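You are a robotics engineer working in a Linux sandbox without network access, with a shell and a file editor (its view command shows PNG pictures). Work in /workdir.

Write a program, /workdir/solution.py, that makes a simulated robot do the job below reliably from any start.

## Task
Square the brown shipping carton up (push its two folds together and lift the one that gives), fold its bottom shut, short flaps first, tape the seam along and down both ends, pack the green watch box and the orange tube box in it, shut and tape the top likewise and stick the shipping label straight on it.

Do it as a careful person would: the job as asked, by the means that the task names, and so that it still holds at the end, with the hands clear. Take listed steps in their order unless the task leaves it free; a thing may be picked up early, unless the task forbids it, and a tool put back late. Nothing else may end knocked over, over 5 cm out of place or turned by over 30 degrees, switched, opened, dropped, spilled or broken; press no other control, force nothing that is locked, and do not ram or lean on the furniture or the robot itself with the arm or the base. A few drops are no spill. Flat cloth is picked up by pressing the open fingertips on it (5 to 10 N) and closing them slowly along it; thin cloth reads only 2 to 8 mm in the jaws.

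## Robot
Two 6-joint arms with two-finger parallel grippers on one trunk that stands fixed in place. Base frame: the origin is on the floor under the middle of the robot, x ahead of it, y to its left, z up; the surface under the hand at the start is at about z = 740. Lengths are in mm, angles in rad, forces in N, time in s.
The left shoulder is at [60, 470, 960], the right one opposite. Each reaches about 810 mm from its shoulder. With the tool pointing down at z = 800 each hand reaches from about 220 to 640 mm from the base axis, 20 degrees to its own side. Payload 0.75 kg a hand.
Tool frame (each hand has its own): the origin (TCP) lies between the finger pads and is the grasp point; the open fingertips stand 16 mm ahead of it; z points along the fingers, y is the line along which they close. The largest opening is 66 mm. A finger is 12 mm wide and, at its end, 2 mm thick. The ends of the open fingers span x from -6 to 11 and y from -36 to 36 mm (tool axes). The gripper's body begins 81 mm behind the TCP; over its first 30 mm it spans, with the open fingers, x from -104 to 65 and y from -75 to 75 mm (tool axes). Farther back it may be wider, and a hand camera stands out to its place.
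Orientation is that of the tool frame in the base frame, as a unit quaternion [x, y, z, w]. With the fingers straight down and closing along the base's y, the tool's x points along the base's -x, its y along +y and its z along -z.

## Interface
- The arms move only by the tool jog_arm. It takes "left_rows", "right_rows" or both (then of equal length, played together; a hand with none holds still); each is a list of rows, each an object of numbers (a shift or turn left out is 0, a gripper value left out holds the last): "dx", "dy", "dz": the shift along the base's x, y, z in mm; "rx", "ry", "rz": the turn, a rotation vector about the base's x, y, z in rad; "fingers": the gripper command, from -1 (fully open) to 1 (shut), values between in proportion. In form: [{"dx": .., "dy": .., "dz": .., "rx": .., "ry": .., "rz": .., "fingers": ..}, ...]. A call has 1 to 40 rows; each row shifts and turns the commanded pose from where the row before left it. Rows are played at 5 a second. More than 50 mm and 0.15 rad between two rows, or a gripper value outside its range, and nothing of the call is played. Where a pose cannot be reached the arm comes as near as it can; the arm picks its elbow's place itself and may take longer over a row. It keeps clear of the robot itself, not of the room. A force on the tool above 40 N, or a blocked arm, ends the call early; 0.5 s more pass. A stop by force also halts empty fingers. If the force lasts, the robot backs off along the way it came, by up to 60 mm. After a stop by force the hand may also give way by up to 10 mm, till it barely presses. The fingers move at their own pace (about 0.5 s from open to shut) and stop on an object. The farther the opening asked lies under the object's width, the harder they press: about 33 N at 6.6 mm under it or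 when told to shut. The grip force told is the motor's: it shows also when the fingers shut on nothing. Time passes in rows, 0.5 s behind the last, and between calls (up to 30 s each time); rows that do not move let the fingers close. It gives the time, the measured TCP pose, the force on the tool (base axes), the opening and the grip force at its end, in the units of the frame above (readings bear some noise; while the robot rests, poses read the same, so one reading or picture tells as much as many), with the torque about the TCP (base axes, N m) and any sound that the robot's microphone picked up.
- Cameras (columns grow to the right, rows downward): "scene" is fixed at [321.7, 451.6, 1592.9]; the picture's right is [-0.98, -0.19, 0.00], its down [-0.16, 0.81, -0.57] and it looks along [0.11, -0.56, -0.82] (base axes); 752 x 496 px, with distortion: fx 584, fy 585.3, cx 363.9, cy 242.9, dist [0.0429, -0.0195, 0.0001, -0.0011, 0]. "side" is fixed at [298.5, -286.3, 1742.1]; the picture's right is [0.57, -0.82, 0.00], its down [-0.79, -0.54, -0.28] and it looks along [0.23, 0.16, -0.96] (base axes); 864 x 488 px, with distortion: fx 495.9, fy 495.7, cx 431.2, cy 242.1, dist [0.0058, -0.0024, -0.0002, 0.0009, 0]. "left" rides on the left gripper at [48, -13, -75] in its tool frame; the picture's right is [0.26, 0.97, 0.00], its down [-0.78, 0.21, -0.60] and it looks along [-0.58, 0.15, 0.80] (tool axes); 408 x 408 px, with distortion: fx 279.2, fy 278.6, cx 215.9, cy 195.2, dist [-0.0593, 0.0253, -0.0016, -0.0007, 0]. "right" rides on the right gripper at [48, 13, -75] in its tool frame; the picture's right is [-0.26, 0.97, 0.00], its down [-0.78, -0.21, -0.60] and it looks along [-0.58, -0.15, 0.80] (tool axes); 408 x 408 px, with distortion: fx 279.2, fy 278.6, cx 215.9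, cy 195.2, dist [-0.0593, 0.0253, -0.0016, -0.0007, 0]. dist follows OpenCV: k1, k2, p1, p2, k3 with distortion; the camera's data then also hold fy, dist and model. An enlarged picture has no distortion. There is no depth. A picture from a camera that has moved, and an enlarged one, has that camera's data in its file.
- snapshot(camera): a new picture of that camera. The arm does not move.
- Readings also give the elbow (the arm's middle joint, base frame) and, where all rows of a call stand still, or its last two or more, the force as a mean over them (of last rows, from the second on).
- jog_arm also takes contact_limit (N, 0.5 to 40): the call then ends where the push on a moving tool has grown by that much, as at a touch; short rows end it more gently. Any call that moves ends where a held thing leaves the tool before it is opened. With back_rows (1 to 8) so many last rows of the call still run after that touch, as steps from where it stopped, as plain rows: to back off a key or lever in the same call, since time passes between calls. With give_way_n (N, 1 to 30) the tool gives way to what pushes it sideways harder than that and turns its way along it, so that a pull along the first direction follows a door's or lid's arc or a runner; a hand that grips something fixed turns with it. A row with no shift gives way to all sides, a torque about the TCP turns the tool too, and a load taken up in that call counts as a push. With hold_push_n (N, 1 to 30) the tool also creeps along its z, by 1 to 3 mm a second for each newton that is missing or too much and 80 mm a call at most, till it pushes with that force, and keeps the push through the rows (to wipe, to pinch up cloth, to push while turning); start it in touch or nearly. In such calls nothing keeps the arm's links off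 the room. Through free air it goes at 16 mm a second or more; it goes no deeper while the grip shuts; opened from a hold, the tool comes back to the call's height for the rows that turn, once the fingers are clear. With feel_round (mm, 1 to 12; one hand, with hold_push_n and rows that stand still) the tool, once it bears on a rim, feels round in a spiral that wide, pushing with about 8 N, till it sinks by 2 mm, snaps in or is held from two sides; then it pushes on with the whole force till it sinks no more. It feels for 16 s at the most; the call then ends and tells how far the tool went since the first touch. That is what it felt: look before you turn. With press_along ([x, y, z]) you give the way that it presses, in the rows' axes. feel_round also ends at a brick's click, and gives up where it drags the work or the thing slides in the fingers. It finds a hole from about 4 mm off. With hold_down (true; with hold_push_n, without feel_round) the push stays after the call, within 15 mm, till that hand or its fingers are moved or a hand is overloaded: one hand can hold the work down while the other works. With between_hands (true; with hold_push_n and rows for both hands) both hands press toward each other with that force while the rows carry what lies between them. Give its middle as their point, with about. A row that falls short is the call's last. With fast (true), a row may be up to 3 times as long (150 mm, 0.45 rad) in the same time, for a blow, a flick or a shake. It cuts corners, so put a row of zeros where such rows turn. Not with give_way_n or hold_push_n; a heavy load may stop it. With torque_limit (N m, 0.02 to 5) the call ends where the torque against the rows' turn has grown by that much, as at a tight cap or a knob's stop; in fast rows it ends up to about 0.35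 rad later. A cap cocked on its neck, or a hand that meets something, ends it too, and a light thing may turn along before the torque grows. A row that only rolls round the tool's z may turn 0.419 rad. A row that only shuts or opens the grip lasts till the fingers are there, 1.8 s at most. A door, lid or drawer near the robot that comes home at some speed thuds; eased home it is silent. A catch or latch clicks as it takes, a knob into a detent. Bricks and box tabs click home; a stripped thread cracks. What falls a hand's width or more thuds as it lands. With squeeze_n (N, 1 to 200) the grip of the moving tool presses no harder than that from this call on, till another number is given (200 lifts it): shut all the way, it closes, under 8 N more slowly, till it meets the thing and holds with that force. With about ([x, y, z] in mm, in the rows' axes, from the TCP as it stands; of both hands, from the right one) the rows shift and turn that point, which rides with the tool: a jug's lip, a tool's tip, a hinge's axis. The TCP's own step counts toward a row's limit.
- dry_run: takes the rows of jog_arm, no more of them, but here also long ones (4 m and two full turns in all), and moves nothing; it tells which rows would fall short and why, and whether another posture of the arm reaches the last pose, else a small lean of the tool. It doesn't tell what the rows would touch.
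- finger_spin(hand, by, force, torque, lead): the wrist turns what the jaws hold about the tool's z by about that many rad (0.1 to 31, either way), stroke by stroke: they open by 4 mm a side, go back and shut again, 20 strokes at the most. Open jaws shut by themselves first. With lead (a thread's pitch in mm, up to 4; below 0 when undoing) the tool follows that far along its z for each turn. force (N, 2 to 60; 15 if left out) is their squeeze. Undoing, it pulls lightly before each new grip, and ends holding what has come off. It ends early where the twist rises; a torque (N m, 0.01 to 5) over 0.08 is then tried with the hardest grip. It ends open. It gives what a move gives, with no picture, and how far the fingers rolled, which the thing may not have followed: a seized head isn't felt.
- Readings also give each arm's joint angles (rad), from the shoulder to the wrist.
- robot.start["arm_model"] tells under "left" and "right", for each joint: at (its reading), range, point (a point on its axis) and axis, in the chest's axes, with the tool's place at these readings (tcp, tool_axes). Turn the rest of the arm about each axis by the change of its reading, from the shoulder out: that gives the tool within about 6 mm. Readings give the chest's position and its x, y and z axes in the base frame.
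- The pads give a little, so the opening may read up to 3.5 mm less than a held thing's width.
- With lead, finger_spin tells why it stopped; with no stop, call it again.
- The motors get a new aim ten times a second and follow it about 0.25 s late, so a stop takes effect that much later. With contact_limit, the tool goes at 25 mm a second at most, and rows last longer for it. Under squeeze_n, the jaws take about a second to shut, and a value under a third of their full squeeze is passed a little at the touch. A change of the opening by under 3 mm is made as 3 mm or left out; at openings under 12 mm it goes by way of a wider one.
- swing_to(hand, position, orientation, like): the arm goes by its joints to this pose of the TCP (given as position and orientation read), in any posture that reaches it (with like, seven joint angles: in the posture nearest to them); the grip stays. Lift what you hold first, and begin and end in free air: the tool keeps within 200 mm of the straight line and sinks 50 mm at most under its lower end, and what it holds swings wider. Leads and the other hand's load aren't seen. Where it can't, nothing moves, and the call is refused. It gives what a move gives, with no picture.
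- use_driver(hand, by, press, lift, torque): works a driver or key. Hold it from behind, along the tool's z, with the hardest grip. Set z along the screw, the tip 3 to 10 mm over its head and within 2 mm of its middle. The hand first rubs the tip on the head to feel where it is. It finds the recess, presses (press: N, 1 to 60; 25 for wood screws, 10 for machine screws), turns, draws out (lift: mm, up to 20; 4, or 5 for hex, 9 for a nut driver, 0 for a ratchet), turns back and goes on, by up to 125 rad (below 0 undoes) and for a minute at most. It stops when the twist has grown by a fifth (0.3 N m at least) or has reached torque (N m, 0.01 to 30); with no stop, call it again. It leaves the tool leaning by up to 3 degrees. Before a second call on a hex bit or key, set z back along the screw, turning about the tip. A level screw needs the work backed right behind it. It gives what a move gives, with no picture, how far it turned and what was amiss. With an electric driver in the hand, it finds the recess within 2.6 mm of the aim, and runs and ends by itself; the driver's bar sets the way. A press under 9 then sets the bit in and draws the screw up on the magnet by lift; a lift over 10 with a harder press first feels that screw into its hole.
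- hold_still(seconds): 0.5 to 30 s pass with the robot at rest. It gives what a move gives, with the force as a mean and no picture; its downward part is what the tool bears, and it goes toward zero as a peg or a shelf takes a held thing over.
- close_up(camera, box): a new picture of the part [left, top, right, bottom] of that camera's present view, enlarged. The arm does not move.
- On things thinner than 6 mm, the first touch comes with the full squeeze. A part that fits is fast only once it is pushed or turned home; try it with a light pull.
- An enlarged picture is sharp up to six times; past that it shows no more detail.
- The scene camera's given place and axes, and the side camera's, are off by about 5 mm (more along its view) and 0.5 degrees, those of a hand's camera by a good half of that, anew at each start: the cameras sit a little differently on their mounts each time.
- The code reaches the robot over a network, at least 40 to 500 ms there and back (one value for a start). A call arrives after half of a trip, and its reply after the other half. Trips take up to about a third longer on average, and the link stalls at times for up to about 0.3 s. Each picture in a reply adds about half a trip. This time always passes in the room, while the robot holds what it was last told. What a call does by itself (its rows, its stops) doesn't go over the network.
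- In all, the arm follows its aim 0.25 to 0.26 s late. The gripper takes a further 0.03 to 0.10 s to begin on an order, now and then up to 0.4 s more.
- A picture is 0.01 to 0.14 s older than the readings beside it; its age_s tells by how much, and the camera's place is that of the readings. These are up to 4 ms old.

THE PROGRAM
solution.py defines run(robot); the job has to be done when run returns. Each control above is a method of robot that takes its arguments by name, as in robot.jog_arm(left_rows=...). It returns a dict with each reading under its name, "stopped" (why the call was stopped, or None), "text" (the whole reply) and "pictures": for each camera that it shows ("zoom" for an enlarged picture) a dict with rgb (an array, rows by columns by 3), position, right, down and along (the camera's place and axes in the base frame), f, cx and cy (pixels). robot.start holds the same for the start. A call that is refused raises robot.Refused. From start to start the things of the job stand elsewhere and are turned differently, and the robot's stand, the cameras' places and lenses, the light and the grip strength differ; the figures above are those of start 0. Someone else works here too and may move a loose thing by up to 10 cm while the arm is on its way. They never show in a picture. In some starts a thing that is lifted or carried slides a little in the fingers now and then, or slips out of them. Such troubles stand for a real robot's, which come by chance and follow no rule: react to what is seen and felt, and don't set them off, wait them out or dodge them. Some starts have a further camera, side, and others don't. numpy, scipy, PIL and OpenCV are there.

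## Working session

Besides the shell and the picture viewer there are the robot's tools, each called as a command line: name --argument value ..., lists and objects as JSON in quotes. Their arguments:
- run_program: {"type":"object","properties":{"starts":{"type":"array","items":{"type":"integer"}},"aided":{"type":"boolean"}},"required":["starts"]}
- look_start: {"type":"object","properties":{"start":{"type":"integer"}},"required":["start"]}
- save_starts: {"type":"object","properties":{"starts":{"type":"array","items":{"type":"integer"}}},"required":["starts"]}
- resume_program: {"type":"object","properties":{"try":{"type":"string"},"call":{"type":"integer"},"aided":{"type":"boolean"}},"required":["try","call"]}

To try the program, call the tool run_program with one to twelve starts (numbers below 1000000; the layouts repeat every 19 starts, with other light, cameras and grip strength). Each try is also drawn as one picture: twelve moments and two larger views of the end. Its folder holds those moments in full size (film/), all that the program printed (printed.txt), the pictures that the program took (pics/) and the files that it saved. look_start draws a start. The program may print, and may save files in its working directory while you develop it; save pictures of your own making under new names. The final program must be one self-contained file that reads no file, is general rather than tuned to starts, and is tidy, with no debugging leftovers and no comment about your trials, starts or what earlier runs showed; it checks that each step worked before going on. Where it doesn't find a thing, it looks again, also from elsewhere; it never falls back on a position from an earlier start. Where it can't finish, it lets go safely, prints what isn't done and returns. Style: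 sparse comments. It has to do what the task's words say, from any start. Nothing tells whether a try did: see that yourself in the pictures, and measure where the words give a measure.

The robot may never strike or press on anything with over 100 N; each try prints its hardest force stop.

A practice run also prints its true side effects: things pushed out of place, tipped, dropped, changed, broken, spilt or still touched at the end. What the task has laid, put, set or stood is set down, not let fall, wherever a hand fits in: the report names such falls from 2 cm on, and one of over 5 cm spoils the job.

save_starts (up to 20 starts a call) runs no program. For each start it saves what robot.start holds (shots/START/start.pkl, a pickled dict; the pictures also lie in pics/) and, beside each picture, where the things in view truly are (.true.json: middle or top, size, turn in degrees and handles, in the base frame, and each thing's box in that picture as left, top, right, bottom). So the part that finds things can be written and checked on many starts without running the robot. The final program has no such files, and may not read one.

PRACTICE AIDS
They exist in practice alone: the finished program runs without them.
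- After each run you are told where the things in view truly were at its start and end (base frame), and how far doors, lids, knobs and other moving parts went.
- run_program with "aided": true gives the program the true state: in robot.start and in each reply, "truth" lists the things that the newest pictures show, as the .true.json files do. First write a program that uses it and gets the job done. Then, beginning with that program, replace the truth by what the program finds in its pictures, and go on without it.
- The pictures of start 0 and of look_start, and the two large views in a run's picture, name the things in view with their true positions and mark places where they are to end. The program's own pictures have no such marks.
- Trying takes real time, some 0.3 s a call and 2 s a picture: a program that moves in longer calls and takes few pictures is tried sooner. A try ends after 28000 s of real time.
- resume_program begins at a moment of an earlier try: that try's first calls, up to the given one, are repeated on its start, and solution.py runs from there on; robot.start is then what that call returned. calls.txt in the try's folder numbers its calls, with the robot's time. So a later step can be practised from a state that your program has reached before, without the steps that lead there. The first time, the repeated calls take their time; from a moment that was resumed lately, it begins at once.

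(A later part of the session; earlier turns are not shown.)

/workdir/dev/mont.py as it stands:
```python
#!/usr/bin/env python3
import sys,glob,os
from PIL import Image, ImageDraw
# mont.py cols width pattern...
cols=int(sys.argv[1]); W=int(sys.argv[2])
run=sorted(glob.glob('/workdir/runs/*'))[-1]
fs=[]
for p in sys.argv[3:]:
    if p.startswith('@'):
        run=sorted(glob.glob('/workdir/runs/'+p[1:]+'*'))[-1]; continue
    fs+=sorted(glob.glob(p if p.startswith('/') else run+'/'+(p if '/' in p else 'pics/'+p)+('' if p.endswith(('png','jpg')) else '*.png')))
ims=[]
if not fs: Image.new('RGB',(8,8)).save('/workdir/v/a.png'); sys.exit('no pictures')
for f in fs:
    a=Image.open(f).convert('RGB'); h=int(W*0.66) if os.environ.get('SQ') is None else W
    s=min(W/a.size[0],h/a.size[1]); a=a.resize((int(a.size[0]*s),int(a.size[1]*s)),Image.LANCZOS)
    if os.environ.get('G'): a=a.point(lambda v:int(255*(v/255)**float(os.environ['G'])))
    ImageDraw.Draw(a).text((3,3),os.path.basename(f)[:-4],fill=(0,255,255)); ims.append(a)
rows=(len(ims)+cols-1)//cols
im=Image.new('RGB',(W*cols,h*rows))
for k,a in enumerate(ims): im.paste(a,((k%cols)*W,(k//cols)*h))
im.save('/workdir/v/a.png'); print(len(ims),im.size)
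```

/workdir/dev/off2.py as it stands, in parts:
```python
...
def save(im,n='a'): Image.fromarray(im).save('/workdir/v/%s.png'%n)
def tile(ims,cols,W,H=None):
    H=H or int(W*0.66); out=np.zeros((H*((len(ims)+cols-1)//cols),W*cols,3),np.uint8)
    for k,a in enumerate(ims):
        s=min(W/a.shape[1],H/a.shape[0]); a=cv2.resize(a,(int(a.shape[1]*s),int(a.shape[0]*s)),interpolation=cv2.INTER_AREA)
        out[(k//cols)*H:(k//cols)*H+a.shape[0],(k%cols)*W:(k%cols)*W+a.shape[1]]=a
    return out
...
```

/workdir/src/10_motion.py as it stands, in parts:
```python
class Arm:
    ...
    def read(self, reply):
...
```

```bash
cd /workdir && dev/lg | cut -c1-170 | tail -130; G=0.7 dev/mont.py 5 384 '*_scene'
```

```text
lifted     t=467 L [ 54 235  10] [ 0  0 -5] op 39.2 [ 400 -140  848] yaw 0 tilt 0 skew 1 [  0 -37   0 -32] [90 90 90 90]
       green [ 50. 240. -10.] -77.0 1 orang [ 85. 362. -80.] 162.0 0 op 54.8 9.8
  choose right slide room 20.0 (0, -1) [ 0.27  0.1   1.98  0.62  1.   -0.15]
seen       t=483 op 39.2 [365 -52 848] yaw 0 tilt 0 skew 1 [  0 -37   0 -32] [90 90 90 90]
low        t=494 L [ -6 -14 -50] [ 0 -1  0] op 39.2 [365 -52 848] yaw 0 tilt 0 skew 1 [  0 -37   0 -32] [90 90 90 90]
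       green [ -8.  -9. -69.] -75.0 0 orang [119. 274. -80.] 162.0 0 op 54.8 9.5
set        t=496 L [ -6 -15 -60] [-2  3  5] op 39.2 [365 -52 848] yaw 1 tilt 0 skew 1 [  0 -37   0 -32] [90 90 90 90]
       green [ -8. -10. -80.] -75.0 1 orang [121. 274. -80.] 162.0 0 op 54.8 9.8
packed     t=503 L [ -5 -13 137] [-5  9 -3] op 39.2 [365 -52 848] yaw 1 tilt 0 skew 1 [  0 -37   0 -32] [90 90 90 90]
       green [ -7. -10. -81.] -75.0 3 orang [121. 274. -80.] 162.0 0 op 62.9 0.0
seen       t=506 op 39.2 [365 -52 848] yaw 1 tilt 0 skew 1 [  0 -37   0 -32] [90 90 90 90]
pack orange (10.0, 10) left [ 4.94  0.   19.22] [-0.31 -0.   -0.95] [365. -52. 848.] [365. -52. 848.]
gripped    t=519 L [115 276 -60] [ 5 -3  0] op 39.2 [365 -52 848] yaw 1 tilt 0 skew 1 [  0 -37   0 -32] [90 90 90 90]
       green [ -7. -10. -81.] -75.0 3 orang [120. 272. -80.] 163.0 0 op 37.0 8.4
lifted     t=522 L [112 277  13] [ 0 -1 -3] op 39.2 [365 -52 848] yaw 1 tilt 0 skew 1 [  0 -37   0 -32] [90 90 90 90]
       green [ -7. -10. -81.] -75.0 3 orang [115. 273.  -7.] 163.0 1 op 37.0 8.0
low        t=535 L [-2 -4 -5] [-2  1  1] op 39.2 [365 -52 848] yaw 1 tilt 0 skew 1 [  0 -37   0 -32] [90 90 90 90]
       green [ -7. -10. -81.] -75.0 3 orang [ -2. -15. -24.] 91.0 1 op 37.0 8.5
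set        t=537 L [ -2  -4 -20] [0 0 3] op 39.2 [365 -52 848] yaw 1 tilt 0 skew 1 [  0 -37   0 -32] [90 90 90 90]
       green [ -7. -10. -81.] -75.0 3 orang [ -2. -15. -40.] 91.0 1 op 37.0 9.0
packed     t=542 L [ -3  -3 137] [-5  8 -2] op 39.2 [365 -52 848] yaw 1 tilt 0 skew 1 [  0 -37   0 -32] [90 90 90 90]
       green [ -7. -10. -81.] -75.0 3 orang [ -2. -15. -41.] 92.0 3 op 46.2 0.2
seen       t=546 op 39.2 [365 -52 848] yaw 1 tilt 0 skew 1 [  0 -37   0 -32] [90 90 90 90]
  choose right slide room 20.0 (0, -1) [0.54 0.1  1.97 0.62 0.87 0.08]
seen       t=560 op 39.2 [394 -58 848] yaw 1 tilt 0 skew 1 [  0 -37   0 -32] [90 90 90 90]
== 31 crease(125, {job.right: FAR}) t=560 calls 336
  choose right fold room 10.0 (0, -1, 0) [ 0.92  0.66  1.13 -0.71  0.96 -0.44]
fold 0     t=568 R [131   1  62] [ 3  3 14] op 0.0 [394 -58 848] yaw 1 tilt 0 skew 1 [  1 -37   0 -32] [90 90 90 90]
fold 12    t=570 R [113   2  60] [ 4  6 11] op 0.0 [394 -58 848] yaw 1 tilt 0 skew 1 [ 15 -37   0 -32] [90 90 90 90]
fold 25    t=571 R [95  2 53] [1 4 8] op 0.0 [394 -58 848] yaw 1 tilt 0 skew 1 [ 29 -37   0 -32] [90 90 90 90]
fold 37    t=573 R [84  3 45] [4 5 3] op 0.0 [394 -58 848] yaw 1 tilt 0 skew 1 [ 40 -37   0 -32] [90 90 90 90]
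fold 50    t=574 R [77  2 42] [5 6 2] op 0.0 [392 -59 848] yaw 0 tilt 0 skew 1 [ 45 -37   0 -32] [90 90 90 90]
fold 62    t=576 R [69  3 32] [1 0 6] op 0.0 [392 -59 848] yaw 0 tilt 0 skew 1 [ 55 -37   0 -32] [90 90 90 90]
fold 75    t=577 R [63  3 18] [0 1 6] op 0.0 [392 -59 848] yaw 0 tilt 0 skew 1 [ 68 -37   0 -32] [90 90 90 90]
fold 90    t=578 R [59  3  2] [-1 -5  3] op 0.0 [392 -59 848] yaw 0 tilt 0 skew 1 [ 87 -37   0 -32] [90 90 90 90]
fold 101   t=580 R [58  3 -9] [-1 -4  3] op 0.0 [392 -59 848] yaw 0 tilt 0 skew 1 [ 98 -37   0 -32] [90 90 90 90]
fold 113   t=581 R [ 60   3 -19] [-4 -4  3] op 0.0 [392 -59 848] yaw 0 tilt 0 skew 1 [110 -37   0 -32] [90 90 90 90]
fold 125   t=582 R [ 65   3 -30] [-5 -5  4] op 0.0 [392 -59 848] yaw 0 tilt 0 skew 1 [124 -37   0 -32] [90 90 90 90]
creased    t=586 R [55  2 63] [ 0  0 -2] op 0.0 [392 -59 848] yaw 0 tilt 0 skew 1 [ 65 -37   0 -32] [90 90 90 90]
== 32 see_carton t=586 calls 353
seen       t=586 R [55  2 63] [ 0  0 -2] op 0.0 [392 -59 848] yaw 0 tilt 0 skew 1 [ 65 -37   0 -32] [90 90 90 90]
== 33 nip(FAR) t=586 calls 354
  choose right straddle room 20.0 (10, -1, 12) [ 0.76  0.86  0.71  0.1   1.44 -0.88]
astride    t=592 R [ 82  15 -38] [1 1 4] op 59.9 [392 -59 848] yaw 0 tilt 0 skew 1 [124 -37   0 -32] [90 90 90 90]
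nip 0.3    t=593 R [ 87  15 -41] [-5 -5  0] op 44.0 [390 -60 848] yaw 1 tilt 0 skew 1 [134 -37   0 -32] [90 90 90 90]
nip 0.7    t=595 R [ 95  15 -41] [-6 -4  0] op 28.5 [388 -60 848] yaw 1 tilt 0 skew 1 [147 -37   0 -32] [90 90 90 90]
  NOTE stopped in row 4 (right hand): the held thing left the tool; the commanded pose is now the measured one
nip 1.0    t=597 R [104  15 -43] [4 4 3] op 11.1 [388 -60 848] yaw 1 tilt 0 skew 1 [169 -37   0 -32] [90 90 90 90]
nipped     t=600 R [86 14 50] [ 1  0 -3] op 59.9 [388 -60 848] yaw 1 tilt 0 skew 1 [ 91 -37   0 -32] [90 90 90 90]
== 34 see_carton t=600 calls 362
seen       t=600 R [86 14 50] [ 1  0 -3] op 59.9 [388 -60 848] yaw 1 tilt 0 skew 1 [ 91 -37   0 -32] [90 90 90 90]
== 35 crease(125, {job.right: NEAR}) t=600 calls 363
  choose right fold room 20.0 (0, 1, 12) [ 0.88  0.64  1.16  0.53  1.82 -0.77]
fold 0     t=608 R [-128  -12   63] [ 0  0 18] op 0.0 [388 -60 848] yaw 1 tilt 0 skew 1 [ 91 -37   1 -32] [90 90 90 90]
fold 12    t=609 R [-113  -12   61] [-6 -6 10] op 0.0 [388 -60 848] yaw 1 tilt 0 skew 1 [ 91 -37  12 -32] [90 90 90 90]
fold 25    t=611 R [-97 -13  56] [-5 -4  9] op 0.0 [388 -60 848] yaw 1 tilt 0 skew 1 [ 91 -37  25 -32] [90 90 90 90]
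fold 37    t=612 R [-87 -13  51] [-4 -5  4] op 0.0 [388 -60 848] yaw 1 tilt 0 skew 1 [ 91 -37  33 -32] [90 90 90 90]
fold 50    t=614 R [-76 -13  43] [-8 -7  2] op 0.0 [388 -60 848] yaw 1 tilt 0 skew 1 [ 91 -37  44 -32] [90 90 90 90]
fold 62    t=615 R [-66 -13  31] [-6 -7  3] op 0.0 [388 -59 848] yaw 1 tilt 0 skew 1 [ 91 -37  56 -32] [90 90 90 90]
fold 75    t=617 R [-58 -12  17] [-6 -7  3] op 0.0 [388 -59 848] yaw 1 tilt 0 skew 1 [ 91 -37  70 -32] [90 90 90 90]
fold 90    t=618 R [-55 -13   1] [5 4 3] op 0.0 [388 -59 848] yaw 1 tilt 0 skew 1 [ 91 -37  87 -32] [90 90 90 90]
fold 101   t=619 R [-56 -13  -8] [5 5 2] op 0.0 [388 -59 848] yaw 1 tilt 0 skew 1 [ 91 -37  98 -32] [90 90 90 90]
fold 113   t=621 R [-57 -13 -17] [4 6 2] op 0.0 [388 -59 848] yaw 1 tilt 0 skew 1 [ 91 -37 107 -32] [90 90 90 90]
fold 125   t=622 R [-61 -12 -26] [3 5 2] op 0.0 [388 -59 848] yaw 1 tilt 0 skew 1 [ 91 -37 119 -32] [90 90 90 90]
creased    t=626 R [-55 -13  69] [ 0  1 -2] op 0.0 [386 -60 848] yaw 1 tilt 0 skew 1 [ 91 -37  62 -32] [90 90 90 90]
== 36 see_carton t=626 calls 381
seen       t=626 R [-55 -13  69] [ 0  1 -2] op 0.0 [386 -60 848] yaw 1 tilt 0 skew 1 [ 91 -37  62 -32] [90 90 90 90]
== 37 nip(NEAR) t=626 calls 382
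  choose right straddle room 20.0 (-10, 1, -12) [ 1.02  0.4   1.52  0.09  1.06 -0.68]
astride    t=631 R [-80  11 -34] [0 2 5] op 59.6 [386 -60 848] yaw 1 tilt 0 skew 1 [ 91 -37 121 -32] [90 90 90 90]
nip 0.3    t=633 R [-86  11 -36] [4 5 0] op 44.0 [387 -60 848] yaw 1 tilt 0 skew 1 [ 91 -37 131 -32] [90 90 90 90]
  NOTE stopped in row 4 (right hand): the held thing left the tool; the commanded pose is now the measured one
nip 0.7    t=635 R [-93  12 -37] [1 0 2] op 27.8 [388 -60 848] yaw 1 tilt 0 skew 1 [ 91 -37 145 -32] [90 90 90 90]
  NOTE stopped in row 5 (right hand): the held thing left the tool; the commanded pose is now the measured one
nip 1.0    t=637 R [-101   11  -40] [ 0 -1  0] op 12.6 [388 -60 848] yaw 1 tilt 0 skew 1 [ 91 -37 166 -32] [90 90 90 90]
nipped     t=640 R [-85   9  43] [ 0 -1 -2] op 60.3 [388 -60 848] yaw 1 tilt 0 skew 1 [ 91 -37  91 -32] [90 90 90 90]
== 38 see_carton t=640 calls 390
seen       t=640 R [-85   9  43] [ 0 -1 -2] op 60.3 [388 -60 848] yaw 1 tilt 0 skew 1 [ 91 -37  91 -32] [90 90 90 90]
== 39 fold_long_flaps t=640 calls 391
  choose left push room 20.0 (12, 1) [0.61 0.54 2.14 2.33 1.07 1.89]
  choose right push room 20.0 (0, 1) [ 0.23  0.51  2.05  1.55  1.21 -1.03]
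fold -36 -31 t=657 L [ -6 112  40] [ 0  0 -3] R [  19 -107   42] [ 0  0 -4] op 0.0 [388 -60 848] yaw 1 tilt 0 skew 1 [ 91 -36  91 -32] [90 90 90 90]
fold -26 -21 t=658 L [ -6 103  43] [ 0  0 -2] R [ 19 -99  45] [ 0 -2 -3] op 0.0 [388 -60 848] yaw 1 tilt 0 skew 1 [ 91 -27  91 -24] [90 90 90 90]
fold -16 -11 t=659 L [-6 95 45] [ 0  3 -1] R [ 19 -90  47] [ 0 -2  0] op 0.0 [388 -60 848] yaw 1 tilt 0 skew 1 [ 91 -17  91 -12] [90 90 90 90]
fold -6 0  t=660 L [-6 84 50] [-1  5 -1] R [ 20 -82  48] [ 1 -3 -2] op 0.0 [388 -60 848] yaw 1 tilt 0 skew 1 [91 -3 91 -3] [90 90 90 90]
fold 4 9   t=661 L [-6 73 52] [-3  6  1] R [ 16 -70  50] [-3 -4  2] op 0.0 [388 -60 848] yaw 1 tilt 0 skew 1 [91  8 90 10] [90 90 90 90]
fold 14 19 t=662 L [-7 62 51] [-2  5  1] R [ 18 -62  50] [-3 -4  2] op 0.0 [388 -60 848] yaw 1 tilt 0 skew 1 [91 20 90 19] [90 90 90 90]
fold 24 29 t=663 L [-4 55 48] [-3  7  4] R [ 19 -54  46] [-3 -7  3] op 0.0 [388 -60 848] yaw 1 tilt 0 skew 1 [91 28 90 29] [90 90 90 90]
fold 34 39 t=664 L [-5 46 42] [-4  8  3] R [ 20 -46  41] [-4 -7  4] op 0.0 [388 -60 848] yaw 1 tilt 0 skew 1 [91 40 90 39] [90 90 90 90]
fold 45 45 t=666 L [-5 39 36] [-4  8  3] R [ 19 -43  38] [-4 -7  5] op 0.0 [388 -60 848] yaw 1 tilt 0 skew 1 [91 50 90 44] [90 90 90 90]
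fold 56 56 t=667 L [-4 32 29] [-4  9  5] R [ 20 -35  28] [-3 -6  6] op 0.0 [388 -60 848] yaw 1 tilt 0 skew 1 [91 61 90 59] [90 90 90 90]
fold 67 67 t=668 L [-3 27 20] [-3  7  5] R [ 20 -30  20] [-4 -7  6] op 0.0 [388 -60 848] yaw 1 tilt 0 skew 1 [91 71 90 70] [90 90 90 90]
fold 78 78 t=669 L [-2 22 11] [-3  5  5] R [ 20 -26  11] [-4 -6  6] op 0.0 [388 -60 848] yaw 1 tilt 0 skew 1 [91 81 90 81] [90 90 90 90]
fold 90 90 t=670 L [-2 20  2] [-2  3  6] R [ 22 -22   3] [-3 -3  8] op 0.0 [388 -60 848] yaw 1 tilt 0 skew 1 [91 90 90 90] [90 90 90 90]
folded     t=671 L [-1 19  2] [0 3 5] R [ 22 -22   2] [-4 -4 11] op 0.0 [388 -60 848] yaw 1 tilt 0 skew 1 [91 90 90 90] [90 90 90 90]
seen       t=671 L [-1 19  2] [0 3 5] R [ 22 -22   2] [-4 -4 11] op 0.0 [388 -60 848] yaw 1 tilt 0 skew 1 [91 90 90 90] [90 90 90 90]
== 40 hold_seam t=671 calls 412
palm       t=675 L [  1 -20   2] [-4  6 11] R [ 23 -22   2] [-2 -3 11] op 0.0 [388 -60 848] yaw 1 tilt 0 skew 1 [91 87 92 90] [90 90 90 90]
seam held  t=677 L [  1 -20   2] [-2  5 11] R [ 21 -81  58] [ 4  2 -2] op 0.0 [388 -60 848] yaw 1 tilt 0 skew 1 [91 87 92 90] [90 90 90 90]
== 41 take_gun t=677 calls 414
gun        t=693 L [  2 -21   2] [-2  4 10] op 21.8 [388 -60 848] yaw 1 tilt 0 skew 1 [91 87 92 90] [90 90 90 90]
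      roller [ 245 -482  106] off in gun [-1 -3 -2] turn [-0.1  0.3 -0.9] T [-0.2  0.2 -0.1]
== 42 see_carton t=693 calls 425
seen       t=693 L [  2 -21   2] [-2  4 10] op 21.8 [388 -60 848] yaw 1 tilt 0 skew 1 [91 87 92 90] [90 90 90 90]
      roller [ 245 -480  106] off in gun [ 0 -2 -2] turn [-0.1  0.3 -0.3] T [-0.2  0.2 -0.1]
== 43 lay_tape t=693 calls 426
cross 0.04732636497555587 -65 53 [ 1.31 -0.18  2.31  0.88 -0.22  1.37]
ready      t=702 L [  2 -22   2] [-3  3 14] R [145   1 -57] [ 5  4 -4] op 21.8 [388 -60 848] yaw 1 tilt 0 skew 1 [91 87 92 90] [90 90 90 90]
      roller [140   6 -54] off in gun [-4 -4 -5] turn [-0.1  0.7 -0.6] T [-0.   0.1  0. ]
  NOTE heard: rip
108 -52 0 80 t=704 L [  2 -22   2] [-1  1 16] R [112   3 -55] [12  4 -5] op 22.2 [388 -60 848] yaw 1 tilt 0 skew 1 [91 87 92 90] [90 90 90 90]
      roller [120   9 -52] off in gun [-1  9 -6] turn [-0.2  1.2  3.3] T [-0.  -0.8  0.1]
  NOTE heard: rip
108 -25 0 80 t=706 L [  2 -22   2] [-2  0 15] R [111   1 -33] [ 6  1 -7] op 22.6 [388 -60 848] yaw 1 tilt 0 skew 1 [91 87 92 90] [90 90 90 90]
      roller [122   7 -30] off in gun [-1 11 -5] turn [-0.2  0.9  4. ] T [ 0.1 -0.9 -0.1]
  NOTE heard: rip
108 3 0 78 t=708 L [  2 -22   2] [-2 -2 15] R [105   9   3] [ 7  2 -5] op 22.6 [388 -60 848] yaw 1 tilt 0 skew 1 [91 87 92 90] [90 90 90 90]
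      roller [117  13   6] off in gun [-1 12 -4] turn [-0.1  0.8  4.4] T [ 0.  -0.6 -0.1]
108 3 30 76 t=709 L [  2 -22   2] [-1 -1 15] R [103   7   2] [11  4 -1] op 22.6 [388 -60 848] yaw 1 tilt 0 skew 1 [91 87 92 90] [90 90 90 90]
      roller [116  12   6] off in gun [-1 13 -5] turn [-0.2  0.8  4.7] T [-0.  -0.8  0.1]
108 3 60 74 t=710 L [  2 -22   2] [ 0 -2 14] R [102   5   2] [10  4  0] op 22.9 [388 -60 848] yaw 1 tilt 0 skew 1 [91 87 92 90] [90 90 90 90]
      roller [116  11   6] off in gun [ 0 15 -6] turn [-0.2  1.3  5.1] T [ 0.1 -0.7  0.1]
108 3 90 72 t=711 L [  2 -22   2] [-1 -1 14] R [106  -2  -3] [ 8  3 -2] op 22.9 [388 -60 848] yaw 1 tilt 0 skew 1 [91 87 92 90] [90 90 90 90]
      roller [120   6   2] off in gun [ 0 15 -8] turn [-0.3  1.9  5.2] T [ 0.  -0.4  0. ]
  NOTE heard: rip
70 3 90 69 t=713 L [  2 -22   2] [-1  0 15] R [ 86 -14  -4] [12  4 -4] op 24.1 [388 -60 848] yaw 1 tilt 0 skew 1 [91 87 92 90] [90 90 90 90]
      roller [116  -5   6] off in gun [ 1 31 -9] turn [-0.4  2.1  9.7] T [ 0.2 -1.   0.1]
TROUBLE the left hand cannot reach [378. -69. 878.]
trouble    t=713 L [  2 -22   2] [-1  0 15] R [ 86 -14  -4] [12  4 -4] op 24.1 [388 -60 848] yaw 1 tilt 0 skew 1 [91 87 92 90] [90 90 90 90]
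      roller [116  -5   6] off in gun [ 1 31 -9] turn [-0.4  2.1  9.7] T [ 0.2 -1.   0.1]
15 (1920, 759)
```

View /workdir/v/a.png

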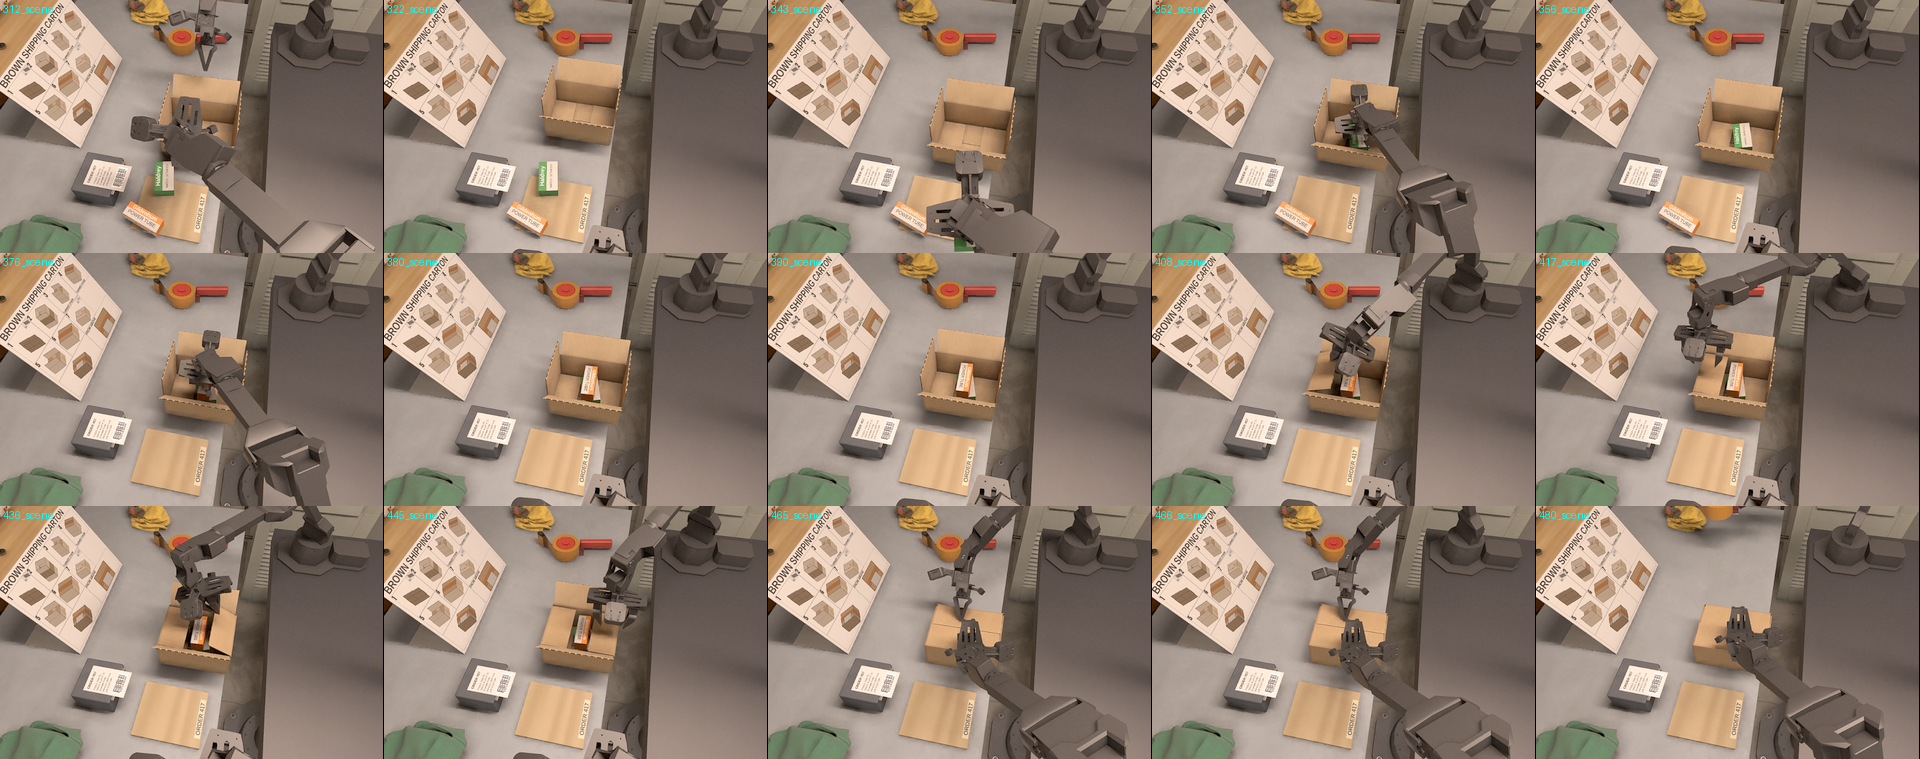

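```bash
cd /workdir
grep -l '"f": *[0-9]\{4\}' runs/*/pics/*.json | head -60 | tr '\n' ' '; ls v | tr '\n' ' '
```

```text
runs/002_start17/pics/001_zoom.json runs/002_start17/pics/002_zoom.json runs/002_start17/pics/003_zoom.json runs/002_start17/pics/004_zoom.json runs/002_start17/pics/005_zoom.json runs/002_start17/pics/006_zoom.json runs/002_start17/pics/007_zoom.json runs/002_start17/pics/008_zoom.json runs/003_start0/pics/027_zoom.json runs/003_start0/pics/029_zoom.json runs/003_start0/pics/037_zoom.json runs/004_start0/pics/011_zoom.json runs/005_start0/pics/011_zoom.json runs/006_start0/pics/009_zoom.json runs/007_start0/pics/014_zoom.json runs/007_start0/pics/015_zoom.json runs/007_start0/pics/021_zoom.json runs/007_start0/pics/022_zoom.json runs/009_start12/pics/005_zoom.json runs/012_start0/pics/026_zoom.json runs/027_start0/pics/031_zoom.json runs/027_start0/pics/038_zoom.json runs/027_start0/pics/048_zoom.json runs/027_start0/pics/051_zoom.json runs/028_start0/pics/014_zoom.json runs/028_start0/pics/033_zoom.json runs/028_start0/pics/053_zoom.json runs/029_start0/pics/028_zoom.json runs/029_start0/pics/029_zoom.json runs/029_start0/pics/036_zoom.json runs/029_start0/pics/037_zoom.json runs/029_start0/pics/045_zoom.json runs/029_start0/pics/046_zoom.json runs/029_start0/pics/048_zoom.json runs/029_start0/pics/049_zoom.json runs/029_start0/pics/052_zoom.json runs/029_start0/pics/053_zoom.json runs/030_start0/pics/028_zoom.json runs/030_start0/pics/037_zoom.json runs/030_start0/pics/048_zoom.json runs/030_start0/pics/059_zoom.json runs/030_start0/pics/070_zoom.json runs/043_start0/pics/206_zoom.json runs/043_start0/pics/207_zoom.json runs/043_start0/pics/212_zoom.json runs/043_start0/pics/213_zoom.json runs/044_start0/pics/214_zoom.json runs/044_start0/pics/215_zoom.json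 runs/044_start0/pics/220_zoom.json runs/044_start0/pics/221_zoom.json runs/044_start0/pics/224_zoom.json runs/044_start0/pics/225_zoom.json runs/044_start0/pics/229_zoom.json runs/044_start0/pics/230_zoom.json runs/044_start0/pics/234_zoom.json runs/044_start0/pics/235_zoom.json runs/045_start0/pics/210_zoom.json runs/045_start0/pics/211_zoom.json runs/045_start0/pics/228_zoom.json runs/045_start0/pics/229_zoom.json a.png b.png cal_fit.pkl calib0.pkl m0.png m1.png m2.png m3.png 
```

```bash
cd /workdir && python3 - <<'P'
exec(open('dev/off2.py').read())
ims=[np.array(Image.open('runs/002_start17/pics/%03d_zoom.png'%k).convert('RGB')) for k in range(1,9)]
save(tile(ims,4,480,400))
P
```

```text
(no output)
```

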